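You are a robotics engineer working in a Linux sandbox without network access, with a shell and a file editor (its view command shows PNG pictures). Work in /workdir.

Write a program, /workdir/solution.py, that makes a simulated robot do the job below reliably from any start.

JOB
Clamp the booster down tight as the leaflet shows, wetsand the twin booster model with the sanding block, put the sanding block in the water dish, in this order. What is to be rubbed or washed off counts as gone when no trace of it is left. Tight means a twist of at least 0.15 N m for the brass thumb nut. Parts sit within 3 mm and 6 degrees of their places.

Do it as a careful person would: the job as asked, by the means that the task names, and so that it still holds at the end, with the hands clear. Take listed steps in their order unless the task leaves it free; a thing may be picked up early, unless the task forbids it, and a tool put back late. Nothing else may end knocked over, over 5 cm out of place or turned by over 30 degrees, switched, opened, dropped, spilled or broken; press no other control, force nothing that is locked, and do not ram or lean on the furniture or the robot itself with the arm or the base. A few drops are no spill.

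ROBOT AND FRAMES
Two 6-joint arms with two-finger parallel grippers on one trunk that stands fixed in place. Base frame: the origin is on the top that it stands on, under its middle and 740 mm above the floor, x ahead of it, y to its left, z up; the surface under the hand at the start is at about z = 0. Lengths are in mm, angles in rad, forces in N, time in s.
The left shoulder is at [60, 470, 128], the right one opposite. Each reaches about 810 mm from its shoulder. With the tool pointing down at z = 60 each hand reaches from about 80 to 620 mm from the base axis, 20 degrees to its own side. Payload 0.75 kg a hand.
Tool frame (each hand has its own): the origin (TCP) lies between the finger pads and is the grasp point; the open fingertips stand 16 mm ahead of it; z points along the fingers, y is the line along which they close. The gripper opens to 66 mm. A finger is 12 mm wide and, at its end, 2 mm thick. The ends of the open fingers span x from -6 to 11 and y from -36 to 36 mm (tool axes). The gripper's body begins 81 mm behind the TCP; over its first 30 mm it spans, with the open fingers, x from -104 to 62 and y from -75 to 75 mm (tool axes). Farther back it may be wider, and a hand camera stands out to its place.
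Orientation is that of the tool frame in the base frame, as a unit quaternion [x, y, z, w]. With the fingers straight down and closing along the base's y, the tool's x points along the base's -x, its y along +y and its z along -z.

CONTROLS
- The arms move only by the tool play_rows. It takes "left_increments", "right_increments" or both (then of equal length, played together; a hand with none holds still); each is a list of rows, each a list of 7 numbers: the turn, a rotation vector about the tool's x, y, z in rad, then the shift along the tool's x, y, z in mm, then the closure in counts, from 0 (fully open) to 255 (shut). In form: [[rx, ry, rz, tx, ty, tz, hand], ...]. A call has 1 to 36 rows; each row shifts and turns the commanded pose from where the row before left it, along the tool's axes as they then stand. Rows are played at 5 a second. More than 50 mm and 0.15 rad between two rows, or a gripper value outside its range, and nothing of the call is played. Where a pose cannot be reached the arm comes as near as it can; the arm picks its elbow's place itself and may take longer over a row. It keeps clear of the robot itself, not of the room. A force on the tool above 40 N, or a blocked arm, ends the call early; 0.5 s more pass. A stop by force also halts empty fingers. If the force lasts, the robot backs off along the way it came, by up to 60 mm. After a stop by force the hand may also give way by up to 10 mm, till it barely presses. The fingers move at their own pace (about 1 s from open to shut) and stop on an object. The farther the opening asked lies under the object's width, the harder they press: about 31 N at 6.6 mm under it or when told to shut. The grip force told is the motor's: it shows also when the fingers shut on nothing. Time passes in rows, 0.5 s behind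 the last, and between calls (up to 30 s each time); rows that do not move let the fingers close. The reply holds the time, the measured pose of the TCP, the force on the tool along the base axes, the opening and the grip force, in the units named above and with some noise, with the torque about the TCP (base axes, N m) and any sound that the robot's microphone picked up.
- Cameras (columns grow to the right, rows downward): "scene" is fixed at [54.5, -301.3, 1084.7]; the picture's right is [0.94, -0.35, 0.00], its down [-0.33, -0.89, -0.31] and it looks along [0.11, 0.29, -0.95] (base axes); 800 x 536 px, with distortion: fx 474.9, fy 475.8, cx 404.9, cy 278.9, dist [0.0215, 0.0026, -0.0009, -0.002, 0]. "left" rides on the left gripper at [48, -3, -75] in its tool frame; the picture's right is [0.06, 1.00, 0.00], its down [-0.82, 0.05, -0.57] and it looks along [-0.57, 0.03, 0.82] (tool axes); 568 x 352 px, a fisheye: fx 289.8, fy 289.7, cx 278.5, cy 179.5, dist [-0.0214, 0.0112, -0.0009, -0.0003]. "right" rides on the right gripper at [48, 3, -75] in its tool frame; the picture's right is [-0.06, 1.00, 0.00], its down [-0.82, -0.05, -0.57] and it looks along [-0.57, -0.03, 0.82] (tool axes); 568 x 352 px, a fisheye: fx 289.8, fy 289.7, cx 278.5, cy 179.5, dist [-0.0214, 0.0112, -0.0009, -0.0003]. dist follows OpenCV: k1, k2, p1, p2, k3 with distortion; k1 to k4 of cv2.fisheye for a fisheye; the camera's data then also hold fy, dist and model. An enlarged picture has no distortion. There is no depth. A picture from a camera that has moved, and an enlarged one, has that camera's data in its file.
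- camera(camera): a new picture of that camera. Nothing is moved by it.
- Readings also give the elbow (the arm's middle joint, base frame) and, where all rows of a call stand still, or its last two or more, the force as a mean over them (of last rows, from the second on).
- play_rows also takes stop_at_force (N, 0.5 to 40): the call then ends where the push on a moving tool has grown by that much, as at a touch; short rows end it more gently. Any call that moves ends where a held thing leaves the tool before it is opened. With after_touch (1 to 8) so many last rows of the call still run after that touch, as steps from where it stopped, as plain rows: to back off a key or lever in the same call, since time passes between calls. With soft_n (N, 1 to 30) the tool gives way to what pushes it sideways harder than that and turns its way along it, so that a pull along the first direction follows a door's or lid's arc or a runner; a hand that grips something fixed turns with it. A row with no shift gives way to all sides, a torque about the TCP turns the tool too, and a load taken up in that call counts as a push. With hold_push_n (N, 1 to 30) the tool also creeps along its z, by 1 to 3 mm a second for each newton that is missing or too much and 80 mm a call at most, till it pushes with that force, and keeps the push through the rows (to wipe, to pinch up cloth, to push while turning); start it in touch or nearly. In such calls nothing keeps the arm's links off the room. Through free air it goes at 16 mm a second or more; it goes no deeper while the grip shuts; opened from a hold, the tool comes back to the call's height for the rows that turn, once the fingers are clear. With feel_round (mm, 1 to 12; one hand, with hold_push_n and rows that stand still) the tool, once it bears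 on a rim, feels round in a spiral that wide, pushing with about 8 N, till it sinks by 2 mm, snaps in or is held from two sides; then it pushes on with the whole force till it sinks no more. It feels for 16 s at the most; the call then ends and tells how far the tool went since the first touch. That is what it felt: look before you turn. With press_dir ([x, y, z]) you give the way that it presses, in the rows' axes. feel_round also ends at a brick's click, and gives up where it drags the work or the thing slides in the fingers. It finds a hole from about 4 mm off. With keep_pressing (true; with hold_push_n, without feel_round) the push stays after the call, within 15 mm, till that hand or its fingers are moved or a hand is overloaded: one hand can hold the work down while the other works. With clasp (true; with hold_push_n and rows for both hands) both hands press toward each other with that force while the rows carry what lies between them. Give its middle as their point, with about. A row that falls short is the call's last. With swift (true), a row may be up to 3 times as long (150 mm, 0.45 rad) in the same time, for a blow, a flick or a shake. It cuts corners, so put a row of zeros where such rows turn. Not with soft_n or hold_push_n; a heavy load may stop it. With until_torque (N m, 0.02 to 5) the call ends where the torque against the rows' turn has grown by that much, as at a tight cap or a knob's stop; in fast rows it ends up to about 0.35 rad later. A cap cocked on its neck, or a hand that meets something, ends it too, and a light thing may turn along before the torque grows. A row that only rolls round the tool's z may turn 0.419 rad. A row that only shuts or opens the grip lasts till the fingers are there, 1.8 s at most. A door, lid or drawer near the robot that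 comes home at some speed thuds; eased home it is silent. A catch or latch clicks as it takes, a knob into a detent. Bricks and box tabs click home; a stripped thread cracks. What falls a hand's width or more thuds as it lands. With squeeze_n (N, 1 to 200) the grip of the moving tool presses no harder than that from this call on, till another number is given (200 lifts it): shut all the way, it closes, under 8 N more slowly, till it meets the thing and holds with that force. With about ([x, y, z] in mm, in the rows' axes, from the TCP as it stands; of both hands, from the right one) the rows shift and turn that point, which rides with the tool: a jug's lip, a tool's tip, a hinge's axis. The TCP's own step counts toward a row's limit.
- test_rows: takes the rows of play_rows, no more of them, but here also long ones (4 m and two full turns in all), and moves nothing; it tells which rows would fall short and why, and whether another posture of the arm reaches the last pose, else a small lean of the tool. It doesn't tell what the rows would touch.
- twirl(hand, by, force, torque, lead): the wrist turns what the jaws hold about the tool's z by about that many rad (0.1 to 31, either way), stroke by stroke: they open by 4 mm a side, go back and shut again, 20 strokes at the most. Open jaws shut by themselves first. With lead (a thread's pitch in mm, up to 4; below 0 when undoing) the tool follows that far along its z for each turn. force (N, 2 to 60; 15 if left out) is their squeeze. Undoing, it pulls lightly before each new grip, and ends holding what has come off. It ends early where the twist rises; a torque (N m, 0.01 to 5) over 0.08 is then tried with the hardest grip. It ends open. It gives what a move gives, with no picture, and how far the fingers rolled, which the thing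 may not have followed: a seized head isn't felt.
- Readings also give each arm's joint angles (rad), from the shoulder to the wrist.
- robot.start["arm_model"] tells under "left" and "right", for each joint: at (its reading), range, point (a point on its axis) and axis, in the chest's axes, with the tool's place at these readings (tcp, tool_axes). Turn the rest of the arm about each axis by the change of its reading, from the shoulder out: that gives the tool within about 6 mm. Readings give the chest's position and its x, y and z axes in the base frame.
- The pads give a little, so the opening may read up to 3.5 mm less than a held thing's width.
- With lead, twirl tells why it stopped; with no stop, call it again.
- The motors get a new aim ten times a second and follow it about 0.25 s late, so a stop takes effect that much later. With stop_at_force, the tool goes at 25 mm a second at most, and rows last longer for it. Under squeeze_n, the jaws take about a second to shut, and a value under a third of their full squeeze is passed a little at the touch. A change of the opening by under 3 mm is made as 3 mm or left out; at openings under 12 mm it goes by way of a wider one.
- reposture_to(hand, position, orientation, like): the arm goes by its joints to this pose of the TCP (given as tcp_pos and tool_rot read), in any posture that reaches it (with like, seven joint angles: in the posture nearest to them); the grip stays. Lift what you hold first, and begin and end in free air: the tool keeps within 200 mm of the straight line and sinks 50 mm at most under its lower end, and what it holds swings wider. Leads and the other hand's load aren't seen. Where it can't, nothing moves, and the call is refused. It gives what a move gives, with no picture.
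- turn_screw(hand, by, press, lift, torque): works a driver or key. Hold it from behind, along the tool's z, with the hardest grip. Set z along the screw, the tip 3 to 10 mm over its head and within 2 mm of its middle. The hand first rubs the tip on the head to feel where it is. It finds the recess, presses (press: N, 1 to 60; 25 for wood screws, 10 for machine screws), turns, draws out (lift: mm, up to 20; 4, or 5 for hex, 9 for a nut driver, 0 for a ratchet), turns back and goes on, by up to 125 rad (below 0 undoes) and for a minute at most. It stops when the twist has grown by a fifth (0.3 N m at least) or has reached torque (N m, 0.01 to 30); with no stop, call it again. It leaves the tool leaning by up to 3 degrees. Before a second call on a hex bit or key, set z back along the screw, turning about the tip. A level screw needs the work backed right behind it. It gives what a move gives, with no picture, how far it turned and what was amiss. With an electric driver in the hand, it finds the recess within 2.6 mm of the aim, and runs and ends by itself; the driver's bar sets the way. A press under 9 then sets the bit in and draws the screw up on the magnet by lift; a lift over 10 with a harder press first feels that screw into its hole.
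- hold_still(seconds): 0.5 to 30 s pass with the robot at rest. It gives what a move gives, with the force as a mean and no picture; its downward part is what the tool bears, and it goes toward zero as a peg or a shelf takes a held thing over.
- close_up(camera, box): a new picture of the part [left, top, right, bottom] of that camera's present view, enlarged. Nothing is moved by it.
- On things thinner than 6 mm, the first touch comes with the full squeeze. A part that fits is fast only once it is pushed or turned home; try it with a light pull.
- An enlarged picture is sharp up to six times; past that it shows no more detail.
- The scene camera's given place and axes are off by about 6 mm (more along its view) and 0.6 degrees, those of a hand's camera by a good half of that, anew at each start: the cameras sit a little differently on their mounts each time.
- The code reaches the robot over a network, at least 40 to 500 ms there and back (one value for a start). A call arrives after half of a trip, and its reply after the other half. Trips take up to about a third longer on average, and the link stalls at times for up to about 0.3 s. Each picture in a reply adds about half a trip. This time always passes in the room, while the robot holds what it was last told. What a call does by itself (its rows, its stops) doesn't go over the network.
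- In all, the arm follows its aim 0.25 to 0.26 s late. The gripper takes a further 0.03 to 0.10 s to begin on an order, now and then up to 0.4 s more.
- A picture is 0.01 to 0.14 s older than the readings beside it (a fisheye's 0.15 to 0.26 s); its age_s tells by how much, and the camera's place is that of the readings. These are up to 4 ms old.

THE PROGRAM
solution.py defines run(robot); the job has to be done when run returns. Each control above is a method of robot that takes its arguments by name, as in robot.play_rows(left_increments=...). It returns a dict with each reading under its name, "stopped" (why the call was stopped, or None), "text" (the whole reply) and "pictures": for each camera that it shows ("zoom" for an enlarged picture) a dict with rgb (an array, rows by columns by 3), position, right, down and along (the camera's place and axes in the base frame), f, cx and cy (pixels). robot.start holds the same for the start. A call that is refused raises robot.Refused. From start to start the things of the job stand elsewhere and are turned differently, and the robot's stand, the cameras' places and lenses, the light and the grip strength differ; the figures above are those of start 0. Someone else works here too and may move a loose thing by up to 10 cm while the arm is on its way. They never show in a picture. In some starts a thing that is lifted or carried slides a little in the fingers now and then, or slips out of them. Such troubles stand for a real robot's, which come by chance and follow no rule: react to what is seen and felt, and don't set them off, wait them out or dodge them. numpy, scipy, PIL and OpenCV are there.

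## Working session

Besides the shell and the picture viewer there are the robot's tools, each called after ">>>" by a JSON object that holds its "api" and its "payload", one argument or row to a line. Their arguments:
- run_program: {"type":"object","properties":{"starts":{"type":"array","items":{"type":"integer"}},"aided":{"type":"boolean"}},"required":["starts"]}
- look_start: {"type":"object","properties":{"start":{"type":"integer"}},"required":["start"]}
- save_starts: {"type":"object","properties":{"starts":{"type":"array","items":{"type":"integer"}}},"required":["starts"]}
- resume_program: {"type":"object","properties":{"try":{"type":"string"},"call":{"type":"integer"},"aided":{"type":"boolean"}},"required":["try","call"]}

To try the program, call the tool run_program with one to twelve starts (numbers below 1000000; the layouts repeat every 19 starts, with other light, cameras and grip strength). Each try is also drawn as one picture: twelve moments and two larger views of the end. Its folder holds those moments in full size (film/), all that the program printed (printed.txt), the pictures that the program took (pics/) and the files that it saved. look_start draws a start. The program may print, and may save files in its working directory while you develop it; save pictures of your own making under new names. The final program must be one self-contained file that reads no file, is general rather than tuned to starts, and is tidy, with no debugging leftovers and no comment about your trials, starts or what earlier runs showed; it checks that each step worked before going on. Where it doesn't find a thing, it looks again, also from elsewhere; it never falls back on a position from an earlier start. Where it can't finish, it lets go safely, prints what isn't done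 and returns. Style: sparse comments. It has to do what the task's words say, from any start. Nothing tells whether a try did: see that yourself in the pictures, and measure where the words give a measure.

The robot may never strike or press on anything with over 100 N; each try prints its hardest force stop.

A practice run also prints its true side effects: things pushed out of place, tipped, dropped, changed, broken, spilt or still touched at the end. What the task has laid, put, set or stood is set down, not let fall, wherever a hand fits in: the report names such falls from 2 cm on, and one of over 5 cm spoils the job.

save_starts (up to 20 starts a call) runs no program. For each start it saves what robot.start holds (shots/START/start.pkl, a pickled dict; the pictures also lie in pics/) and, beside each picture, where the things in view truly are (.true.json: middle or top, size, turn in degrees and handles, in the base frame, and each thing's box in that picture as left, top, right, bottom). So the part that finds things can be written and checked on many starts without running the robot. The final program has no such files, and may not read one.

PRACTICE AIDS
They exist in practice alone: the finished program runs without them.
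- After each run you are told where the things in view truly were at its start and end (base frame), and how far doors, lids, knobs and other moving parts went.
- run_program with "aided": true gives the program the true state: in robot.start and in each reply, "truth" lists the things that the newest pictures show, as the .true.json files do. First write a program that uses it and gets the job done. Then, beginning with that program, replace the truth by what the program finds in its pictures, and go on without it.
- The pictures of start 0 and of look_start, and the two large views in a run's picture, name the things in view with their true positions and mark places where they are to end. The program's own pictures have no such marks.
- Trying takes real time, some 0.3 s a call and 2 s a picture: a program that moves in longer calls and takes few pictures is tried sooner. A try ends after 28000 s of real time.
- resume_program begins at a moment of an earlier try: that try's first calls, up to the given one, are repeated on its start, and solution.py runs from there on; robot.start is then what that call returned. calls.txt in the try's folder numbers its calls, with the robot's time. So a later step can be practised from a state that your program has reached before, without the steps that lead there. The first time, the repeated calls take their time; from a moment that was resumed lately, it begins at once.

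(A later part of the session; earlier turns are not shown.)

```bash
cd /workdir && cat src/j_job.py src/z_main.py; cat mk62.py; cat exp62.py
```

```text
# ---------------------------------------------------------------- the job

BAR_ENTRY = STUD_TIP - 12
SEATS = [("saddle", shift(x, 0, SADDLE_SEAT), PIN_TIP if x == 0 else STUD_TIP) for x in (0, -STUD_X, STUD_X)]
SEATS += [("booster", shift(z=BOOSTER_SEAT), 50.0)]
SEATS += [("bar", shift(x, 0, BAR_SEAT), BAR_ENTRY) for x in (-STUD_X, STUD_X)]
SEATS += [("nut", shift(x, 0, NUT_SEAT), STUD_TIP) for x in (-STUD_X, STUD_X)]
SEATED = {"saddle": (4.3, 4.3), "booster": (6, 7.5), "bar": (5, 7), "nut": (12.5, 13)}
ROLL = 2.4
TIGHT = 0.195
ROLLS_OUT = 0.17  # it takes at least this twist to roll the nut out of the pads
TWIST_PER_RAD = 0.1


def present_twist(nut):
    """The nut's last three twists, each carried on to its present turn, as a mean."""
    turned, twists = np.array([(0, 0)] * 3 + nut.twists)[-3:].T
    return np.mean(twists + TWIST_PER_RAD * np.minimum(nut.turned - turned, 0.6))


class Job(Handler):
    def sight(self, hand, seat):
        """Finds the plate and the load in one picture."""
        plate = self.world.plate
        hand.load.T = hand.T @ hand.hold
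        around = apply(plate.T @ shift(*seat[:2, 3]), list(itertools.product((-75, 75), (-60, 60), (PLATE_TOP,))))
        view = hand.look(np.vstack([around, hand.load.outline()]))
        self.check_hold(hand, view)
        self.observe(hand, plate, view)

    def over(self, hand, seat, height):
        """The tool pose that holds the load over its seat, its underside that high on the plate."""
        return self.world.plate.T @ shift(z=height - seat[2, 3]) @ seat @ inv(hand.hold)

    def line_up(self, hand, seat, entry):
        """Brings the load just over the place where it enters. If it slips from here on, it may fall into its seat."""
        if hand.load.kind == "booster":
            self.travel(hand, self.over(hand, seat, STUD_TIP + 12))
            hand.load.seat = seat
            self.check_hold(hand)
            hand.settle(self.over(hand, seat, STUD_TIP + 4), 0.8)
            if not hand.go_on(self.over(hand, seat, entry + 6), 5, stop_at_force=10):
                raise Mishap("the booster does not pass the studs")
        else:
            self.travel(hand, self.over(hand, seat, entry + 14))
            hand.load.seat = seat
            self.sight(hand, seat)
            hand.move(self.over(hand, seat, entry + 6), 5)
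            self.sight(hand, seat)
        hand.settle(self.over(hand, seat, entry + 3), 0.5)

    def press_home(self, hand, seat):
        """Presses the load down and, unless it is the brittle booster, feels for the way in if it stays high."""
        home, down, kind = self.world.plate.T @ seat, -self.world.plate.T[:3, 2], hand.load.kind
        force, feeling = (3, {}) if kind == "booster" else (5, {"feel_round": 4})
        for number, options in enumerate(({}, {}, feeling, {}, feeling)):
            hand.press(force, 0 if options else self.height_over(hand, home), down, **options)
            dbg('pressed', offset(hand.T @ hand.hold, home) * [1, 1, 1, 57, 57, 57])  #dbg
            if self.height_over(hand, home) < SEATED[kind][number > 1]:
                return
        raise Mishap(f"the {kind} does not go down to its seat")

    def look_at_seat(self, hand, thing, turns=(0,)):
        """The fit of the thing on or over its seat, and whether it is in its place."""
        plate = self.world.plate
        thing.T = plate.T @ thing.seat
        view = hand.look(thing.outline(6 if len(turns) == 1 else 30))
        view.blockers = self.blockers(view, thing) + [(plate.shape, plate.T, 0.5)]
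        starts = [thing.T @ shift(x, y, z) for x, y in ((0, 0), (2, 0), (-2, 0), (0, 2), (0, -2)) for z in (0, 6)]
        fit = best_fit(view, thing.shape, starts, belief((2, 2, 3), 1), thing.T)
        if len(turns) > 1 and fit.score < 0.6:
            starts = [thing.T @ shift(z=z) @ turn(EZ, a * DEG) for a in turns for z in (0, 7, 14)]
            askew = best_fit(view, thing.shape, sweep(view, thing.shape, starts, 5) or [thing.T], belief(3, 6))
            fit = askew if askew.score > fit.score else fit
        miss = offset(inv(plate.T) @ fit.T, thing.seat)
        dbg_fit(view, thing, fit, 'seat', miss * [1, 1, 1, 57, 57, 57])  #dbg
        if thing.kind == "nut":
            return fit, norm(miss[:2]) < 5 and fit.score > 0.35
        down = miss[2] < SEATED[thing.kind][1] + 1.5 and norm(miss[3:]) < 6 * DEG
        return fit, norm(miss[:2]) < 5 and down and fit.score > 0.45

    def inspect(self, thing, hand=None):
        """The best of several looks at the thing on its seat, from other sides till one shows it in its place."""
        looks = [self.look_at_seat(hand, thing)] if hand else []
        point = (self.world.plate.T @ thing.seat)[:3, 3]
        hand = hand or self.hands[int(point[1] < 0)]
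        for goal in self.viewpoints(hand, point, 3):
            if looks and looks[-1][1]:
                break
            self.travel(self.use(hand), goal)
            with contextlib.suppress(Mishap):
                self.observe(hand, self.world.plate)
            looks.append(self.look_at_seat(hand, thing, range(-90, 90, 5)))
        return max(looks, key=lambda look: look[0].score + look[1])

    def sits(self, thing, hand=None):
        """Whether the thing is in its place. If it is not, it counts as loose."""
        fit, good = self.inspect(thing, hand)
        if not good:
            thing.seat, thing.T = None, fit.T
            if fit.score < 0.55:
                raise Mishap(f"the {thing.kind} is not in its place")
        return good

    def regrip(self, hand, nut, rolled):
        """Opens, rolls the wrist back, and shuts again on the nut's axis with the fingertips clear of the bar."""
        hand.open(50)
        hand.resync()
        hand.move(moved(hand.T, 9 * EZ), 4)
        hand.roll(rolled - hand.rolled)
        nut.doubt = 5.0
        with contextlib.suppress(Mishap):
            self.observe(hand, nut)
        up = self.world.plate.T[:3, 2]
        hand.settle(pose(nut.centre + 14 * up, rot(np.cross(up, hand.T[:3, 2])) @ hand.T[:3, :3]), 0.8)
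        hand.shut()
        hand.gripped_at = hand.T
        dbg('regrip', (inv(hand.T) @ nut.T)[:3, 3], 'over seat', (inv(self.world.plate.T @ nut.seat) @ nut.T)[:3, 3], hand.force)  #dbg

    def stroke_nut(self, hand, nut, angle, **options):
        """Rolls the wrist by up to that angle, after taking a new grip if it is near its end."""
        way = np.sign(angle)
        if way * hand.rolled > ROLL - 0.3:
            self.regrip(hand, nut, -way * ROLL)
        if abs(hand.gap - hand.grasp.width) > 3:
            raise Mishap("the nut is not between the fingers")
        if nut.turned < 4 and way > 0:
            options.update(hand.pressing(2, -EZ))
        before = hand.rolled
        done = hand.roll(way * min(abs(angle), ROLL - way * before), **options)
        nut.turned += hand.rolled - before
        dbg('nut', round(nut.turned, 1), 'at', hand.T[:3, 3], 'f', hand.force, 'twist %.2f' % hand.twist(), hand.gap)  #dbg
        return done

    def unscrew(self, hand, nut):
        while nut.turned > -2 and self.stroke_nut(hand, nut, -2 * ROLL):
            pass

    def tighten(self, hand, nut):
        """Turns the nut down in ever smaller steps; backs it off if it jams early, and grips anew if it rolls out."""
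        idle, last = [0.04], nut.turned + 64
        self.regrip(hand, nut, -ROLL)
        for _ in range(70):
            snug = max((twist for _, twist in nut.twists[-3:]), default=0) > 0.085
            step = 0.3 if snug else np.clip(34 - nut.turned, 1, 2 * ROLL)
            stopped = not self.stroke_nut(hand, nut, step, until_torque=0.3) and "torque" in (hand.reply["stopped"] or "")
            if nut.turned > 27:
                twist, rolled_out = hand.twist() - np.median(idle), norm(offset(hand.T, hand.gripped_at)[:2]) > 3.5
                nut.twists.append((nut.turned, max(twist, ROLLS_OUT) if rolled_out else twist))
                dbg('twist', round(present_twist(nut), 3), 'rolls out' * int(rolled_out))  #dbg
                nut.tight = stopped or present_twist(nut) > TIGHT
                if nut.tight:
                    return
                if rolled_out:
                    self.regrip(hand, nut, -ROLL)
            elif stopped or hand.twist() > TIGHT + 0.08:
                self.unscrew(hand, nut)
            else:
                idle.append(hand.twist())
            if nut.turned > last:
                break
        raise Mishap("the nut does not get tight")

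    def bring(self, kind, seat, entry):
        """Puts the nearest loose thing of the kind on the seat, and gives it and the hand that still grips it."""
        loose = [thing for thing in self.world.all(kind) if thing.seat is None]
        thing = min(loose, key=lambda thing: norm(thing.centre - self.world.plate.centre))
        seats = [seat, seat @ HALF_TURN]
        hand, i = self.fetch(thing, [[self.world.plate.T @ s] for s in seats], STUD_TIP + 14 - seat[2, 3])
        self.line_up(hand, seats[i], entry)
        self.press_home(hand, seats[i])
        return thing, hand

    def grip_again(self, nut):
        nut.T, nut.doubt = self.world.plate.T @ shift(z=3) @ nut.seat, 8.0
        ways = self.holds(nut, [nut.T], 20, straight=True)
        hand, grasp = min(ways, key=ways.get, default=(None, None))
        if not hand or not self.grip(hand, nut, grasp):
            raise Mishap("no hand reaches the nut on its stud")
        return hand

    def take_off(self, nut):
        hand = self.grip_again(nut)
        self.regrip(hand, nut, ROLL)
        self.unscrew(hand, nut)
        self.regrip(hand, nut, 0)
        nut.seat, nut.turned, nut.twists, nut.tight = None, 0.0, [], False
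        hand.hold = inv(hand.grasp.T)
        self.lift(hand, nut)
        self.put_aside(hand)

    def on_seat(self, kind, seat):
        """What an earlier step or attempt has brought to that place."""
        return next((t for t in self.world.all(kind) if t.seat is not None and norm(offset(t.seat, seat)[:2]) < 1), None)

    def fit(self, kind, seat, entry):
        thing = self.on_seat(kind, seat)
        if thing and self.sits(thing):
            return
        for _ in range(3):
            thing, hand = self.bring(kind, seat, entry)
            self.release(hand, 45)
            if self.sits(thing, hand):
                return
        raise Mishap(f"the {kind} does not stay in its place")

    def fasten(self, kind, seat, entry):
        """Screws a nut tight. If the bar under it has turned along, both come off again."""
        nut, hand = self.on_seat(kind, seat), None
        if not self.on_seat("bar", seat):
            if nut:
                self.take_off(nut)
            self.fit("bar", shift(seat[0, 3], 0, BAR_SEAT), BAR_ENTRY)
            nut = None
        if not (nut and nut.tight):
            if nut and (nut.turned > 4 or self.sits(nut)):
                hand = self.grip_again(nut)
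            else:
                nut, hand = self.bring(kind, seat, entry)
                nut.T, hand.load = hand.T @ hand.hold, None
            self.tighten(hand, nut)
            self.release(hand, 45)
            self.world.plate.doubt = 10.0
            self.observe(hand, self.world.plate)
        bar = self.on_seat("bar", seat)
        fit, good = self.inspect(bar, hand)
        if not good and fit.score > 0.55 and abs(wrap(heading(inv(self.world.plate.T) @ fit.T), np.pi)) > 5 * DEG:
            bar.seat, bar.T = None, fit.T
            raise Mishap("the bar has turned along with the nut")


# ---------------------------------------------------------------- the whole job

def attempt(job, name, step):
    """Does the step. After a mishap it frees the hands, looks again and tries again."""
    for number in range(10):
        try:
            if number:
                job.free_hands()
            if not job.calibrated:
                job.get_bearings()
            if number or job.world.missing():
                job.survey(afresh=number in (3, 5, 7, 9), close=number in (3, 4, 7))
                if not number: checkpoint(job, 'survey')  #dbg
            step()
            return True
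        except Exception as trouble:
            print(f"{name}: {trouble}")
            dbg_trouble(name, trouble)  #dbg
    return False


def run(robot):
    robot = Counted(robot)  #dbg
    job = Sander(robot) if not RESUME else restore(robot, Sander)  #dbg
    #final job = Sander(robot)
    steps = [(f"fitting a {kind}", functools.partial(job.fasten if kind == "nut" else job.fit, kind, seat, entry))
             for kind, seat, entry in SEATS]
    steps += [("sanding", job.sand), ("putting the block in the dish", job.leave_block)]
    for number, (name, step) in enumerate(steps):
        if number < getattr(job, 'done', 0): continue  #dbg
        if not attempt(job, name, step):
            print("Not done:", "; ".join(name for name, _ in steps[number:]))
            break
        job.done = number + 1; checkpoint(job, name)  #dbg
    for hand in job.hands:
            job.free_hands()
            job.park(hand, 0)
    dbg_end()  #dbg
main=open('src/z_main.py').read()
att=main[:main.index('def run(')].replace('for number in range(10)','for number in range(int(bool(RESUME)), 6)').replace("dbg_trouble(name, trouble)","dbg_trouble(name, trouble); 'TEST' in str(trouble) and checkpoint(job, 'drop')")
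open('exp62.py','w').write(att+open('drop_tail.py').read())


# ---------------------------------------------------------------- the whole job

def attempt(job, name, step):
    """Does the step. After a mishap it frees the hands, looks again and tries again."""
    for number in range(int(bool(RESUME)), 6):
        try:
            if number:
                job.free_hands()
            if not job.calibrated:
                job.get_bearings()
            if number or job.world.missing():
                job.survey(afresh=number in (3, 5, 7, 9), close=number in (3, 4, 7))
                if not number: checkpoint(job, 'survey')  #dbg
            step()
            return True
        except Exception as trouble:
            print(f"{name}: {trouble}")
            dbg_trouble(name, trouble); 'TEST' in str(trouble) and checkpoint(job, 'drop')  #dbg
    return False



class Dropper(Sander):
    def let_go(self, hand, goal):
        rng = np.random.default_rng(int(abs(self.world.plate.T[0, 3]) * 1000) + self.step)
        self.dropped = self.step
        back = unit((hand.T[:3, 3] - goal[:3, 3]) * [1, 1, 0]) * rng.uniform(15, 95)
        T = moved(goal, back)
        if hand.joints(T) is None: T = moved(goal, back / 3)
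        self.travel(hand, hand.chain.forward(self.raised(hand, hand.joints(T)) + hand.error))
        kind = hand.load.kind
        hand.open(hand.gap + 10); hand.shut()
        self.robot.camera(camera='scene'); truth = DBG.get('truth', [])
        self.robot.camera(camera=hand.side); truth = truth + DBG.get('truth', [])
        near = {(tuple(t['centre']), t['yaw'], t['tilt'], tuple(apply(inv(self.world.plate.T), t['centre']).round().tolist())) for t in truth if KINDS.get(t['name']) == kind and norm((t['centre'] - T[:3, 3])[:2]) < 110}
        dbg('DROP', kind, near)
        raise Mishap('TEST DROP')

    def line_up(self, hand, seat, entry):
        if self.dropped != self.step and hand.load.kind != 'booster':
            self.let_go(hand, self.over(hand, seat, STUD_TIP + 14))
        super().line_up(hand, seat, entry)

    def tighten(self, hand, nut):
        self.regrip(hand, nut, -ROLL)
        self.stroke_nut(hand, nut, 2 * ROLL)
        nut.tight = True

    def block_step(self):
        if self.dropped != self.step:
            hand = self.take_block()
            self.let_go(hand, self.on_tube(0, TUBE_Y, 50) @ self.facing @ inv(hand.hold))
        self.leave_block()


def run(robot):
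    robot = Counted(robot)
    job = Dropper(robot) if not RESUME else restore(robot, Dropper)
    job.dropped = getattr(job, 'dropped', None)
    steps = [(f"fitting a {kind}", functools.partial(job.fasten if kind == "nut" else job.fit, kind, seat, entry))
             for kind, seat, entry in SEATS] + [('block', job.block_step)]
    for number, (name, step) in enumerate(steps):
        if number < getattr(job, 'done', 0): continue
        job.step = number
        ok = attempt(job, name, step)
        dbg('STEP', number, name, 'OK' if ok else 'FAILED')
        if not ok:
            print('FAILED', name)
            break
        job.done = number + 1; checkpoint(job, name)
        if RESUME: break
    dbg_end()
```

```bash
cd /workdir && cat src/f_hand.py; cat t71.py t70.py; cat src/y_dbg.py; ls runs/059_start40*/*.pkl
```

```text
# ---------------------------------------------------------------- one arm with its gripper and camera

MOUNTS = {"left": pose((48, -2.93, -74.7), rot(np.array([-28.07, -26.4, 83.62]) * DEG)),
          "right": pose((48, 2.93, -74.7), rot(np.array([-26.84, -28.52, 90.24]) * DEG))}
FINGERS = shift(3.2)
FULL_OPENING, FULL_SQUEEZE = 66.0, 200
FRICTION = np.array([3, 11, 7, 2.5, 4, 4]) * 1e-3
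RUN_UP = np.array([14, 22, 16, -16, -20, 16]) * 1e-3
BODY = Shape().box(-104, 62, -75, 75, -190, -81).box(28, 78, -25, 25, -100, -58).done()


class Mishap(Exception):
    """A step did not go as planned."""


@functools.lru_cache
def hand_points(gap):
    """Points on the fingers and the body, in the tool frame."""
    depth = np.array([0, 4, 9, 15, 22, 30, 42, 56, 75, 97])[:, None, None] / 97
    fingers = [c[:4] + (c[4:] - c[:4]) * depth for c in finger_shape(gap).corners]
    underside = np.stack(np.meshgrid(np.linspace(-104, 62, 7), np.linspace(-75, 75, 7), -81.0), -1)
    return np.vstack([apply(FINGERS, np.reshape(fingers, (-1, 3))), underside.reshape(-1, 3), BODY.points])


def hands_apart(A, gap_a, B, gap_b):
    """The least distance between two hands at the poses A and B."""
    distances = []
    for T, own, other in ((inv(A) @ B, gap_a, gap_b), (inv(B) @ A, gap_b, gap_a)):
        points = apply(T, hand_points(round(other)))
        distances += [BODY.distance(points).min(), finger_shape(round(own)).distance(apply(inv(FINGERS), points)).min()]
    return min(distances)


class Hand:
    """Poses are true ones: the joints' zero errors and the camera's mount are corrected here."""

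    def __init__(self, robot, side):
        self.robot, self.side = robot, side
        self.sign = 1 if side == "left" else -1
        self.chain = Chain(robot.start["arm_model"][side], shift(z=robot.start["chest position"][2]))
        self.lens = View(robot.start["pictures"][side])
        self.mount, self.error = MOUNTS[side], np.zeros(6)
        self.sag, self.way = np.array([0, 4, 0, 0, 2, 0]) * 1e-3, np.zeros(6)
        self.closure = 0
        self.load, self.hold, self.grasp, self.gripped_at, self.tips = None, None, None, None, None
        self.note(robot.start)
        self.aim, self.aim_known = self.read, False

    def note(self, reply):
        position, quaternion, angles, self.gap, self.force = (
            reply[f"{self.side}_{key}"] for key in ("tcp_pos", "tool_rot", "joint angles", "finger_gap", "force"))
        self.read = pose(position, Rotation.from_quat(quaternion).as_matrix())
        self.q = self.chain.refine(np.array(angles)[JOINTS], self.read)
        self.reply = reply

    @property
    def T(self):
        return self.chain.forward(self.q + self.error)

    def joints(self, T, slack=3.0, margin=0.02):
        """The joint readings that put the tool at T, or None."""
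        if self.chain.slack(T) < slack:
            return None
        q = self.chain.inverse(T) - self.error
        low, high = self.chain.range.T
        return q if (q > low + margin).all() and (q < high - margin).all() and q[4] > 0.1 + margin else None

    def lifted(self, T, height):
        """T raised, and drawn in toward the shoulder as far as the reach asks for."""
        T = moved(T, height * EZ)
        arm = apply(T, self.chain.wrist) - self.chain.shoulder
        most = np.sqrt(max((self.chain.span - 6) ** 2 - arm[2] ** 2, 0))
        return moved(T, -unit(arm * [1, 1, 0]) * max(norm(arm[:2]) - most, 0))

    def rows_to(self, T):
        """Rows are rounded as the robot rounds them, so that the commanded pose stays known."""
        step = offset(T, self.aim)
        rows = []
        for point in between(self.aim, T, int(max(norm(step[:3]) / 48, norm(step[3:]) / 0.145)) + 1):
            change = inv(self.aim) @ point
            spin, way = rotvec(change).round(3), change[:3, 3].round(1)
            self.aim = self.aim @ pose(way, rot(spin))
            rows.append([*spin.tolist(), *way.tolist(), self.closure])
        return rows

    def command(self, q):
        return self.chain.forward(q - self.sag + FRICTION * self.way)

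    def assume_rest(self):
        """After the robot has changed the commanded pose by itself."""
        self.aim, self.aim_known = self.command(self.q), False

    def send(self, rows, **options):
        """Plays the rows. False where they ended early."""
        for i in range(0, len(rows), 36):
            self.note(self.robot.play_rows(**{f"{self.side}_increments": rows[i:i + 36]}, **options))
            dbg_call(self, options)  #dbg
            early = bool(self.reply["stopped"]) or "short" in self.reply["text"]
            if early or "hold_push_n" in options:
                self.assume_rest()
            if early:
                return False
        return True

    def halt(self):
        return Mishap(f"the {self.side} arm did not get there ({self.reply['stopped'] or 'it fell short'})")

    def follow(self, path, free=True, **options):
        """Goes through the joint readings in path, leading each joint by its friction."""
        rows, anchor = [], self.q - 0.003 * self.way
        for q in path:
            anchor = np.clip(anchor, q - 0.003, q + 0.003)
            self.way = (q - anchor) / 0.003
            rows += self.rows_to(self.command(q))
        sliding = ((path[-1] - np.array([self.q] + path)) * self.way).max(0) > 0.012
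        done = self.send(rows + self.rows_to(self.aim), **options)
        if done and free:
            self.sag = np.clip(self.sag + 0.7 * (self.q - path[-1]) * sliding, -0.05, 0.05)
        return done

    def path_to(self, goal, step):
        way = offset(goal, self.T)
        count = int(max(norm(way[:3]) / step, norm(way[3:]) / 0.08)) + 1
        path = [self.joints(T, 1, 0) for T in between(self.T, goal, count)]
        if any(q is None for q in path) or np.abs(np.diff([self.q] + path, axis=0)).max() > 0.6:
            raise Mishap(f"the {self.side} arm cannot go straight there")
        return path

    def go_on(self, goal, step, **options):
        """Goes on in the same direction as before, so with the same lag. False where it was stopped."""
        lag = self.chain.refine(self.q, self.aim) - self.q
        rows = [row for q in self.path_to(goal, step) for row in self.rows_to(self.chain.forward(q + lag))]
        return self.send(rows + self.rows_to(self.aim), **options)

    def stroke(self, strokes):
        """Plays short straight strokes, each given by its poses and a lead. Gives the mean force at their end."""
        rows = []
        for poses, lead in strokes:
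            path = [self.joints(T, 1, 0) for T in poses]
            if any(q is None for q in path):
                raise Mishap(f"the {self.side} arm does not reach there")
            self.way = np.clip(self.way + (path[-1] - path[0]) / 0.003, -1, 1)
            aims = [moved(self.command(q), lead) for q in path]
            rows += [row for T in between(self.aim, aims[0], 2) + aims[1:] for row in self.rows_to(T)]
        if not self.send(rows + self.rows_to(self.aim) * 3):
            raise self.halt()
        return np.array(self.reply.get(f"{self.side}_mean force", self.force))

    def pressing(self, force, way):
        """The options of a call that pushes along the way with that force."""
        ahead = self.chain.forward(self.path_to(moved(self.T, 20 * way), 20)[-1])
        way = self.aim[:3, :3].T @ unit(ahead[:3, 3] - self.chain.forward(self.q)[:3, 3])
        return dict(hold_push_n=force, press_dir=way.tolist())

    def press(self, force, depth, way=-EZ, **options):
        """Creeps along the way, by about that depth, till the tool pushes with that force."""
        return self.send(self.rows_to(self.aim) * min(int(6 + depth / 2.5), 36), **self.pressing(force, way), **options)

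    def move(self, goal, step=15.0, free=True, **options):
        if not self.follow(self.path_to(goal, step), free, **options):
            raise self.halt()

    def settle(self, goal, mm=0.6, tries=5):
        """Comes down to the goal from the same side till it is hit: friction spoils small corrections."""
        end = self.joints(goal)
        if end is None:
            raise Mishap(f"the {self.side} arm does not reach there")
        for _ in range(tries):
            if not self.follow([end - RUN_UP * share for share in (1, 1, 0.6, 0.3, 0.1, 0)]):
                raise self.halt()
            if norm(offset(self.T, goal)[:3] * [1, 1, 0.5]) < mm:
                break
        dbg('settle', _, offset(self.T, goal) * [1, 1, 1, 57, 57, 57])  #dbg

    def resync(self):
        """Makes the commanded pose known again after the robot has changed it by itself."""
        if not self.aim_known:
            self.note(self.robot.reposture_to(
                hand=self.side, position=self.aim[:3, 3].tolist(), like=list(self.reply[f"{self.side}_joint angles"]),
                orientation=Rotation.from_matrix(self.aim[:3, :3]).as_quat().tolist()))
            self.aim_known = True

    def open(self, width):
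        self.closure = int(np.clip(255 * (1 - width / FULL_OPENING), 0, 255))
        self.send(self.rows_to(self.aim))

    def shut(self, squeeze=FULL_SQUEEZE):
        self.closure = 255
        self.send(self.rows_to(self.aim) * 3, squeeze_n=squeeze)

    def roll(self, angle, step=0.41, **options):
        """Turns the last joint alone, clockwise as seen from behind the tool. False where it was stopped."""
        count = int(abs(angle) / step) + 1
        step = round(float(angle) / count, 3)
        self.aim = self.aim @ turn(EZ, count * step)
        return self.send([[0, 0, step, 0, 0, 0, self.closure]] * count + self.rows_to(self.aim), **options)

    @property
    def rolled(self):
        return -self.sign * self.q[5]

    @property
    def slid(self):
        """About how far the load sits from where the grasp should hold it."""
        return norm(offset(self.hold, inv(self.grasp.T)) * [1, 1, 1, 20, 20, 20])

    def twist(self):
        """The torque against a clockwise roll."""
        return -self.read[:3, 2] @ self.reply[f"{self.side}_wrist_torque"]

    def lens_at(self, T):
        """The camera as it would stand with the tool at T."""
        self.lens.T, self.lens.blockers = T @ self.mount, [(finger_shape(round(self.gap)), T @ FINGERS, 1.0)]
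        return self.lens

    def look(self, points):
        """An enlarged picture of the part of the camera's view that holds the points."""
        uv = np.clip(self.lens_at(self.T).pixels(points), (50, 0), self.lens.size - (50, 0))
        middle, half = (uv.min(0) + uv.max(0)) / 2, np.maximum(np.ptp(uv, axis=0) / 2 + 6, 120)
        return self.close_up(middle - half, middle + half)

    def close_up(self, low, high):
        view = enlarged(self.robot, self.side, low, high)
        view.q = self.chain.refine(self.q, view.T @ inv(MOUNTS[self.side]))
        view.tool = self.chain.forward(view.q + self.error)
        view.T = view.tool @ self.mount
        view.blockers = [(finger_shape(round(self.gap)), view.tool @ FINGERS, 1.0)]
        dbg_view(view, self.gap)  #dbg
        return view
"""Offline: the search after each test drop, old against new."""
import dev,base64,sys,types,re
from dev import *
NEW=Sander.__init__.__globals__; OLD=load_src('/tmp/src_059/[a-y]_*.py')
def jobfrom(G,ck):
    G['RESUME']=base64.b64encode(open(ck,'rb').read()).decode(); G['dbg']=lambda *a:None
    return G['restore'](types.SimpleNamespace(start=pickle.load(open('shots/200/start.pkl','rb'))),G['Sander'])
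def mosaics(run,job,first,last):
    calls=[int(l.split()[0]) for l in open(rundir(run)+'/calls.txt') if 'close_up' in l]
    groups=[]
    for c in calls:
        if groups and groups[-1][-1]==c-1: groups[-1].append(c)
        else: groups.append([c])
    for g in groups:
        if len(g)>=3 and first<g[0]<last:
            vs=[View(loadpic(zoomfile(run,c))) for c in g]
            for v in vs:
                if norm(v.T[:3,3]-job.scene_lens.T[:3,3])<5: v.T=moved(v.T,job.scene_shift); name='scene'
                else:
                    hand=min(job.hands,key=lambda h:min(norm((v.T@inv(MOUNTS[h.side]))[:3,3]-job.folded(h,*w)[:3,3]) for w in ((50,130,300),(45,460,260),(10,130,300),(85,130,300))))
                    T=v.T@inv(MOUNTS[hand.side]); q=hand.chain.refine(hand.chain.inverse(T),T); v.T=hand.chain.forward(q+hand.error)@hand.mount; name=hand.side
            yield g[-1],name,overhead(vs)
if __name__=='__main__':
  for run in sys.argv[1:]:
    L=open(rundir(run)+'/log.txt').read().split('\n')
    for i,l in enumerate(L):
        m=re.match(r'\[(\d+)\] DROP (\w+) (.*)',l)
        if not m: continue
        n,kind=int(m[1]),m[2]; truth=list(eval(m[3])) or [((172,-18,11),1,180,0)]
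        last=next((int(k[1:k.index(']')]) for k in L[i+1:] if '] shut' in k or 'STEP' in k))
        jobs=[jobfrom(G,f'{rundir(run)}/ck_{n}.pkl') for G in (OLD,NEW)]
        for j in jobs: j.world.things=[t for t in j.world.things if not j.held(t)]
        truth=max(truth,key=lambda t:min([norm(t[0]-o.centre) for o in jobs[0].world.all(kind)]+[999]))
        print(run,n,kind,truth[:3])
        for k,(c,name,v) in zip(range(4),mosaics(run,jobs[0],n,last)):
            res=[]
            for G,j in zip((OLD,NEW),jobs):
                f=G['find_all'](v,j.world,kind,1)
                res.append(f"{(f[0][0].centre-truth[0]).round()} tilt {slope(f[0][0].T[:3,2])/DEG:.0f} s {f[0][1]:.2f}" if f else 'none')
            print('   ',c,name,' | '.join(r.ljust(42) for r in res),flush=True)
import sys,re
run=sys.argv[1];n=int(sys.argv[2]);k=int(sys.argv[3]) if len(sys.argv)>3 else -1
L=open(f'runs/{run}/log.txt').read().split('\n')
drops=[i for i,l in enumerate(L) if re.search(r'\] DROP ',l)]
i=drops[k] if drops else 0
kind=L[i].split()[2] if drops else sys.argv[4]
out=[]
for l in L[i+1:]:
    if 'settle' in l or 'CHECKPOINT' in l or '] rose' in l or 'resynced' in l or 'opened' in l: continue
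    if 'candidate' in l:
        v=l.split(']')[-1].split()
        if float(v[3])<0.2 or float(v[0])<0.45: continue
    if '] survey' in l: l=l[:l.index('[(')]+' '.join(re.findall(r"\('%s', [^)]*\)"%kind,l))
    out.append(re.sub(' +',' ',l)[:170])
print('\n'.join(out[:n]))
#dbgfile
import pickle, time, base64
np.set_printoptions(precision=1, suppress=True, linewidth=220)
DBG = dict(calls=0, pics=0, fits=[], job=None, verbose=False, t=0)
def dbg(*a): print(f"[{DBG['calls']}]", *a, file=LOGFILE, flush=True)
LOGFILE = open('log.txt', 'w')
def fmt(T): return f"{T[:3,3]} ypr{Rotation.from_matrix(T[:3,:3]).as_euler('ZYX',degrees=True)}"
def dbg_call(hand, options):
    r = hand.reply
    if r['stopped'] or 'short' in r['text'] or DBG['verbose'] or set(options) - {'until_torque'}:
        extra = [l for l in r['text'].split('\n') if not l.startswith(('t:', 'left_', 'right_', 'chest', 'stops so')) and 'joints allow' not in l]
        if not getattr(hand, 'quiet', 0): dbg(hand.side[0], {k: v for k, v in options.items() if k != 'press_dir'}, 'at', hand.T[:3, 3], 'f', hand.force, 'gap', hand.gap, ' '.join(extra)[:330])
def dbg_view(view, gap=0): view.call = DBG['calls']; view.gap = round(gap)
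def dbg_fit(view, thing, fit, *more):
    DBG['fits'].append(dict(call=getattr(view, 'call', DBG['calls']), kind=thing.kind, cam=view.T.copy(), T=fit.T, guess=thing.T.copy(), score=fit.score, tool=getattr(view, 'tool', None), gap=getattr(view, 'gap', 14), blockers=[(next((k for k, s in SHAPES.items() if s is b[0]), None), b[1]) for b in view.blockers]))
    dbg('fit', thing.kind, f'{fit.score:.2f}/{fit.sight:.2f}', *(more or (fmt(fit.T), 'moved', offset(fit.T, thing.T)[:3])))
class Counted:
    def __init__(s, robot): s.r = robot; s.start = robot.start; s.Refused = robot.Refused
    def __getattr__(s, name):
        def call(**kw):
            DBG['calls'] += 1
            out = getattr(s.r, name)(**kw); DBG['t'] = out.get('t', DBG['t'])
            if 'truth' in out: DBG['truth'] = out['truth']
            return out
        return call
KINDS = {'cradle plate': 'plate', 'twin booster model': 'booster', 'blue saddle': 'saddle', 'orange clamp bar': 'bar', 'brass thumb nut': 'nut', 'sanding block': 'block', 'water dish': 'dish', 'sanding board': 'board'}
def truth_world(world, truth):
    world.things = []
    for t in truth:
        if t['name'] in KINDS:
            th = Thing(KINDS[t['name']], pose((*t['centre'][:2], t['centre'][2] - SHAPES[KINDS[t['name']]].centre[2]), rot(EZ * t['yaw'] * DEG)), 8.0)
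            if th.kind == 'board': world.board = th
            else: world.things.append(th)
def checkpoint(job, name):
    w = job.world
    keep = lambda o, skip: {k: v for k, v in vars(o).items() if k not in skip}
    state = dict(calls=DBG['calls'], name=name, board=w.board.T, things=[keep(t, ('shape',)) for t in w.things], job=keep(job, ('robot', 'world', 'hands', 'scene_lens', 'vantage')),
                 start={k: v for k, v in job.robot.start.items() if k in ('arm_model', 'chest position')}, lens={k: {**p, 'rgb': np.zeros((*p['rgb'].shape[:2], 0))} for k, p in job.robot.start['pictures'].items()},
                 hands=[dict(keep(h, ('robot', 'chain', 'lens', 'load', 'grasp', 'reply')), load=w.things.index(h.load) if h.load else None, grasp=vars(h.grasp) if h.load else None) for h in job.hands])
    pickle.dump(state, open(f"ck_{DBG['calls']}.pkl", 'wb')); dbg('CHECKPOINT', name, 't', DBG['t'], 'cpu', round(time.process_time()))
def restore(robot, make):
    state = pickle.loads(base64.b64decode(RESUME))
    robot.start = {**robot.start, **state['start'], 'pictures': state['lens']}
    job = make(robot); w = job.world; DBG['calls'] = state['calls']
    w.board = Thing('board', state['board'])
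    for d in state['things']:
        t = Thing(d['kind'], d['T']); vars(t).update(d); w.things.append(t)
    vars(job).update(state['job'])
    if 'zones' in state['job']: job.specks = None
    if 'calibrated' not in state['job']: job.calibrated = True; job.done -= 1
    for h, d in zip(job.hands, state['hands']):
        vars(h).update(d); h.load = w.things[d['load']] if d['load'] is not None else None
        if h.load: h.grasp = Grasp((0, 0, 0), EX, 0); vars(h.grasp).update(d['grasp'])
    return job
def dbg_snap(views, T, fitted): pickle.dump(([dict(rgb=v.rgb, T=v.T, f=v.f, c=v.c) for v in views], T, fitted), open(f"snap_{DBG['calls']}.pkl", 'wb'))
def dbg_trouble(name, trouble):
    import traceback
    dbg('MISHAP', name, repr(trouble), '' if isinstance(trouble, Mishap) else traceback.format_exc()[-600:])
    pickle.dump(DBG['fits'], open('fits.pkl', 'wb'))
def dbg_end(): pickle.dump(DBG['fits'], open('fits.pkl', 'wb')); dbg('END t', DBG['t'], 'cpu', round(time.process_time()))
RESUME = None
runs/059_start400/ck_139.pkl
runs/059_start400/ck_163.pkl
runs/059_start400/ck_265.pkl
runs/059_start400/ck_318.pkl
runs/059_start400/ck_590.pkl
runs/059_start400/ck_644.pkl
runs/059_start400/ck_806.pkl
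runs/059_start400/ck_873.pkl
runs/059_start400/ck_897.pkl
runs/059_start400/fits.pkl
runs/059_start402/ck_106.pkl
runs/059_start402/ck_234.pkl
runs/059_start402/ck_261.pkl
runs/059_start402/ck_393.pkl
runs/059_start402/ck_451.pkl
runs/059_start402/ck_536.pkl
runs/059_start402/ck_573.pkl
runs/059_start402/ck_601.pkl
runs/059_start402/ck_713.pkl
runs/059_start402/ck_768.pkl
runs/059_start402/ck_79.pkl
runs/059_start402/ck_956.pkl
runs/059_start402/ck_979.pkl
runs/059_start402/fits.pkl
runs/059_start403/ck_105.pkl
runs/059_start403/ck_80.pkl
runs/059_start403/fits.pkl
runs/059_start405/ck_106.pkl
runs/059_start405/ck_316.pkl
runs/059_start405/ck_341.pkl
runs/059_start405/ck_420.pkl
runs/059_start405/ck_476.pkl
runs/059_start405/ck_83.pkl
runs/059_start405/fits.pkl
runs/059_start407/ck_1022.pkl
runs/059_start407/ck_1044.pkl
runs/059_start407/ck_108.pkl
runs/059_start407/ck_210.pkl
runs/059_start407/ck_236.pkl
runs/059_start407/ck_292.pkl
runs/059_start407/ck_347.pkl
runs/059_start407/ck_433.pkl
runs/059_start407/ck_503.pkl
runs/059_start407/ck_528.pkl
runs/059_start407/ck_637.pkl
runs/059_start407/ck_660.pkl
runs/059_start407/ck_83.pkl
runs/059_start407/ck_935.pkl
runs/059_start407/ck_957.pkl
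runs/059_start407/fits.pkl
runs/059_start408/ck_104.pkl
runs/059_start408/ck_152.pkl
runs/059_start408/ck_176.pkl
runs/059_start408/ck_358.pkl
runs/059_start408/ck_383.pkl
runs/059_start408/ck_79.pkl
runs/059_start408/fits.pkl
```

```bash
cd /workdir && cp /tmp/final_054.py solution.py && cat ed.py | head -30; cat src/b_shapes.py; cat src/a_geom.py | sed -n 1,200p
```

```text
def sub(p,*pairs):
    p='/workdir/src/'+p;s=open(p).read()
    for a,b in zip(pairs[::2],pairs[1::2]):
        assert s.count(a)==1,(p,a,s.count(a));s=s.replace(a,b)
    open(p,'w').write(s)
def block(p,start,end,new):
    p='/workdir/src/'+p;s=open(p).read();a=s.index(start);b=s.index(end,a+1) if end else len(s)
    open(p,'w').write(s[:a]+new+s[b:])


# ---------------------------------------------------------------- the things (origin: middle of the underside)

BOARD_TOP = 8.0
PLATE_TOP = 14.0
DISH_FLOOR = 5.0
STUD_X = 95.0
STUD_TIP = 86.0
PIN_TIP = 34.0
TUBE_Y, TUBE_R = 22.5, 15.0
SEAMS = np.array([-86.8, -46.0, -11.0, 50.0, 96.3])
SADDLE_SEAT, BOOSTER_SEAT, BAR_SEAT, NUT_SEAT = PLATE_TOP, 26.9, 48.5, 70.4
GREY = (1.0, 0.5, 0.5)


def plate_shape():
    s, top = Shape().box(-130, 130, -54.9, 54.9, 0, PLATE_TOP), PLATE_TOP
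    signs = list(itertools.product((-1, 1), repeat=2))
    for x in (-STUD_X, 0, STUD_X):
        tip = STUD_TIP if x else PIN_TIP
        s.lathe([(2.95, top, 1), (2.95, tip - 1, 0), (2.2, tip, 0)], shift(x), 16)
        for a, b in signs:
            s.lathe([(2.9, top, 1), (2.9, top + 4.6, 0), (1.5, top + 6, 0)], shift(x + a * 10.6, b * 33.8), 16)
    for a, b in signs:
        s.lathe([(3.9, top, 1), (3.9, top + 32.5, 0), (2, top + 34.4, 0)], shift(a * 118, b * 22.45), 16)
    return s.done(GREY)


def saddle_shape():
    half = [(42, 0), (42, 20.9), (37, 20.9), (27.8, 11.9), (17.1, 11.9), (7.9, 20.9)]
    outline = half + [(-y, z) for y, z in half[::-1]]
    horn = [(42, 11.9), (42, 20.9), (37, 20.9), (27.8, 11.9)]
    pieces = [[(-42, 0), (42, 0), (42, 11.9), (-42, 11.9)], horn, [(-y, z) for y, z in horn], outline[4:8]]
    return Shape().prism(outline, -7, 7, pieces).rim(3.5, 20.9, 1).rim(3.5, 0, -1).done()


def bar_shape():
    half = [(37.1, 12), (37.1, 0), (42, 0), (42, 22)]
    foot = [(37.1, 0), (42, 0), (42, 12), (37.1, 12)]
    pieces = [[(-42, 12), (42, 12), (42, 22), (-42, 22)], foot, [(-y, z) for y, z in foot]]
    s = Shape().prism(half + [(-y, z) for y, z in half[::-1]], -7, 7, pieces)
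    s.box(-6.3, 6.3, 13.5, 31.5, 8.4, 12, 0).box(-6.3, 6.3, -31.5, -13.5, 8.4, 12, 0)
    return s.rim(3.85, 22, 1).rim(3.85, 12, -1).done((1.0, 1.7, 1.4))


def nut_shape():
    s = Shape().lathe([(6.5, 0, 1), (6.5, 6, 0)]).lathe([(12.9, 6, 0), (13.25, 6.3, 0), (13.25, 15.2, 0), (12.9, 16, 1)])
    return s.rim(3.8, 16, 1).rim(3.3, 0, -1, 1).done()


def booster_shape():
    s = Shape()
    for y in (-TUBE_Y, TUBE_Y):
        s.lathe([(13, -111, 1), (15.1, -107.5, 0), (15.1, 97, 0), (13.2, 111.4, 1)],
                shift(0, y, TUBE_R) @ turn(EY, np.pi / 2))
    for x in (-66, 82):
        for dx in (-6.2, 6.2):
            s.edge((x + dx, -8, 20), (x + dx, 8, 20), EZ, np.sign(dx) * EX, 2)
        s.solid(list(itertools.product((x - 6, x + 6), (-8, 8), (10, 20))))
        s.solid(list(itertools.product((x - 6, x + 6), (-2, 2), (20, 33))))
    return s.done(GREY)


def block_shape():
    half, ways = np.array([22, 13.6]), [(1, 0), (0.707, 0.707), (0, 1)]
    s = Shape().rounded([(*((half - 1.5 + np.multiply(way, radius)) * signs), z) for way in ways
                         for signs in itertools.product((-1, 1), repeat=2) for radius, z in ((1.5, 0), (1.5, 22.5), (0.6, 23.9))])
    ring = np.c_[half * [(1, 1), (-1, 1), (-1, -1), (1, -1)], [4.3] * 4]
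    for a, b in zip(ring, np.roll(ring, -1, 0)):
        s.edge(a + 1.5 * unit(b - a), b - 1.5 * unit(b - a), np.cross(b - a, EZ), np.cross(b - a, EZ))
    return s.done()


def dish_shape():
    s = Shape().lathe([(49, 0, 1), (53.5, 32, 1)], sides=48, solid=False).rim(50.3, 32, 1, 1)
    ring = [rot(EZ * a * DEG) @ EX for a in range(0, 361, 30)]
    for pair in zip(ring, ring[1:]):
        s.solid([way * radius + z * EZ for way in pair for radius, z in ((46, 0), (49, 0), (50.3, 32), (53.5, 32))])
    return s.solid([way * 49 + z * EZ for way in ring[1:] for z in (0, DISH_FLOOR)]).done((1, 1, 1))


@functools.lru_cache
def finger_shape(gap, length=97.0):
    s = Shape()
    for k in (-1, 1):
        tip = np.array([[5, 0, 16], [-5, 0, 16], [-5, 1.7, 16], [5, 1.7, 16]])
        back = tip + np.array([[6.3, 0, -30], [-9.8, 2.7, -30], [-9.8, 13.1, -30], [6.3, 13.1, -30]]) * length / 30
        tip, back = (tip + gap / 2 * EY) * [1, k, 1], (back + gap / 2 * EY) * [1, k, 1]
        normals = [np.cross(tip[(i + 1) % 4] - tip[i], back[i] - tip[i]) for i in range(4)]
        normals = [n * np.sign(n @ (tip[i] - np.vstack([tip, back]).mean(0))) for i, n in enumerate(normals)]
        for i in range(4):
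            s.edge(tip[i], tip[(i + 1) % 4], normals[i], EZ, 0)
            s.edge(tip[i], back[i], normals[i - 1], normals[i], 0)
        s.solid(np.vstack([tip, back]))
    return s.done(GREY)


SHAPES = {
    "plate": plate_shape(),
    "saddle": saddle_shape(),
    "bar": bar_shape(),
    "nut": nut_shape(),
    "booster": booster_shape(),
    "block": block_shape(),
    "dish": dish_shape(),
    "board": Shape().box(-400, 400, -160, 160, 0, BOARD_TOP).done(),
}
"""Assembles the sanding cradle, wet-sands the twin booster and leaves the block in the water dish."""
import contextlib
import copy
import functools
import itertools

import cv2
import numpy as np
from scipy import ndimage
from scipy.optimize import least_squares
from scipy.spatial import ConvexHull
from scipy.spatial.transform import Rotation

DEG = np.pi / 180
EX, EY, EZ = np.eye(3)


# ---------------------------------------------------------------- poses (4 x 4, mm)

def rot(vec):
    return Rotation.from_rotvec(np.array(vec, float)).as_matrix()


def rotvec(R):
    return Rotation.from_matrix(R[:3, :3]).as_rotvec()


def pose(p=(0, 0, 0), R=None):
    T = np.eye(4)
    T[:3, 3] = p
    if R is not None:
        T[:3, :3] = R
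    return T


def shift(x=0.0, y=0.0, z=0.0):
    return pose((x, y, z))


def turn(axis, angle):
    return pose(R=rot(np.asarray(axis) * angle))


def inv(T):
    return pose(-T[:3, :3].T @ T[:3, 3], T[:3, :3].T)


def apply(T, P):
    return np.asarray(P, float) @ T[:3, :3].T + T[:3, 3]


def norm(v):
    return np.linalg.norm(v, axis=-1)


def unit(v):
    return v / np.maximum(norm(v), 1e-9)[..., None]


def moved(T, d):
    return pose(T[:3, 3] + d, T[:3, :3])


def nudged(T, x):
    """T shifted by x[:3] and turned about its own origin by x[3:], both in the outer axes."""
    return pose(T[:3, 3] + x[:3], rot(x[3:]) @ T[:3, :3])


def offset(T, origin):
    return np.r_[T[:3, 3] - origin[:3, 3], rotvec(T[:3, :3] @ origin[:3, :3].T)]


def between(A, B, count):
    """Evenly spaced poses from A (left out) to B."""
    return [nudged(A, offset(B, A) * k / count) for k in range(1, count + 1)]


def heading(T):
    return np.arctan2(T[1, 0], T[0, 0])


def slope(v):
    return np.arccos(np.clip(v[2], -1, 1))


def wrap(a, period=2 * np.pi):
    return (a + period / 2) % period - period / 2


# ---------------------------------------------------------------- shapes

class Shape:
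    """Edges with their two face normals, for matching, and convex solids, for hiding and clearance."""

    def __init__(self):
        self.rows, self.solids, self.corners = [], [], []

    def edge(self, a, b, n1, n2, weight=1.0):
        """A weight of 0 marks a crease of a round face, seen only as an outline."""
        self.rows.append(np.r_[a, b, unit(np.array(n1, float)), unit(np.array(n2, float)), weight])

    def solid(self, points):
        self.solids.append(np.unique(ConvexHull(points).equations.round(4), axis=0))
        self.corners.append(np.array(points, float))
        return self

    def prism(self, outline, x0, x1, pieces=None, weight=1.0):
        """An anticlockwise outline in (y, z), drawn out along x."""
        pts = [np.array([0.0, y, z]) for y, z in outline]
        normals = [np.cross(b - a, EX) for a, b in zip(pts, pts[1:] + pts[:1])]
        for i, (a, b) in enumerate(zip(pts, pts[1:] + pts[:1])):
            self.edge(a + x0 * EX, b + x0 * EX, normals[i], -EX, weight)
            self.edge(a + x1 * EX, b + x1 * EX, normals[i], EX, weight)
            sharp = unit(normals[i - 1]) @ unit(normals[i]) < 0.3
            self.edge(a + x0 * EX, a + x1 * EX, normals[i - 1], normals[i], weight * sharp)
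        for piece in pieces or [outline]:
            self.solid([(x, y, z) for x in (x0, x1) for y, z in piece])
        return self

    def box(self, x0, x1, y0, y1, z0, z1, weight=1.0):
        return self.prism([(y0, z0), (y1, z0), (y1, z1), (y0, z1)], x0, x1, weight=weight)

    def rounded(self, points):
        """A smooth convex body, seen only by its outline."""
        hull = ConvexHull(points)
        for i, (corners, others) in enumerate(zip(hull.simplices, hull.neighbors)):
            for k, j in enumerate(others):
                if i < j and hull.equations[i, :3] @ hull.equations[j, :3] < 0.9999:
                    self.edge(*hull.points[np.delete(corners, k)], hull.equations[i, :3], hull.equations[j, :3], 0)
        return self.solid(points)

    def lathe(self, profile, at=np.eye(4), sides=32, solid=True):
        """Rows of (radius, height, edge weight), from bottom to top, turned about the z of `at`."""
        ang = np.arange(sides + 1) * 2 * np.pi / sides
        out = np.c_[np.cos(ang), np.sin(ang), 0 * ang] @ at[:3, :3].T
        mid, up = unit(out[:-1] + out[1:]), at[:3, 2]
        rings = [at[:3, 3] + out * r * (1 + 3.3 / sides ** 2) + up * h for r, h, _ in profile]
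        faces = [np.tile(-up, (sides, 1))]
        faces += [mid * (b[1] - a[1]) - up * (b[0] - a[0]) for a, b in zip(profile, profile[1:])]
        faces += [np.tile(up, (sides, 1))]
        for k, i in itertools.product(range(len(profile)), range(sides)):
            self.edge(rings[k][i], rings[k][i + 1], faces[k][i], faces[k + 1][i], profile[k][2])
            if k and profile[k][1] != profile[k - 1][1]:
                self.edge(rings[k - 1][i], rings[k][i], faces[k][i - 1], faces[k][i], 0)
        if solid:
            self.solid(np.vstack([ring[:-1:sides // 8] for ring in rings]))
        return self

    def rim(self, radius, z, facing, weight=2.0):
        """The mouth of a hole on the z axis."""
        ang = np.arange(25) * np.pi / 12
        ring = np.c_[np.cos(ang), np.sin(ang), 0 * ang] * radius * 1.006 + z * EZ
        for a, b in zip(ring, ring[1:]):
            self.edge(a, b, facing * EZ, facing * EZ, weight)
        return self

    def add(self, part, T, edges=True):
        R = T[:3, :3].T
        if edges:
            self.rows += list(np.c_[apply(T, part.a), apply(T, part.b), part.n1 @ R, part.n2 @ R, part.weight])
        for corners in part.corners:
            self.solid(apply(T, corners))
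        return self

    def done(self, gains=(0.6, 1.0, 1.0)):
        """gains: how much brightness and the two colour ratios count at its edges."""
        self.gains = np.array(gains, np.float32)
        table = np.array(self.rows).reshape(-1, 13)
        self.a, self.b, self.n1, self.n2 = (table[:, i:i + 3] for i in (0, 3, 6, 9))
        self.weight = table[:, 12]
        self.points = np.vstack(self.corners)
        self.lo, self.hi = self.points.min(0), self.points.max(0)
        self.centre = (self.lo + self.hi) / 2
        return self

    def hides(self, P, eye, grow=-0.25):
        """Which of the points P this shape hides from the eye (all in its own frame)."""
        hidden = np.zeros(len(P), bool)
        for planes in self.solids:
            f0 = P @ planes[:, :3].T + planes[:, 3] - grow
            f1 = planes[:, :3] @ eye + planes[:, 3] - grow
            t = f0 / np.where(np.abs(f0 - f1) < 1e-9, 1e-9, f0 - f1)
            enter = np.where(f0 > 0, np.where(f1 > 0, 2.0, t), 0.0).max(1)
            leave = np.where((f0 <= 0) & (f1 > 0), t, 1.0).min(1)
            hidden |= enter < leave
        return hidden

    def distance(self, P):
        """A lower bound of the distance of each point from the shape, negative inside."""
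        return np.min([(P @ planes[:, :3].T + planes[:, 3]).max(1) for planes in self.solids], axis=0)

    def seen_edges(self, eye):
        view = eye - self.a
        front1, front2 = (self.n1 * view).sum(1) > 0, (self.n2 * view).sum(1) > 0
        outline = front1 != front2
        keep = outline | (front1 & (self.weight > 0))
        weight = np.where(outline, np.maximum(self.weight, 1.0), self.weight * 0.7)
        return self.a[keep], self.b[keep], weight[keep]
```

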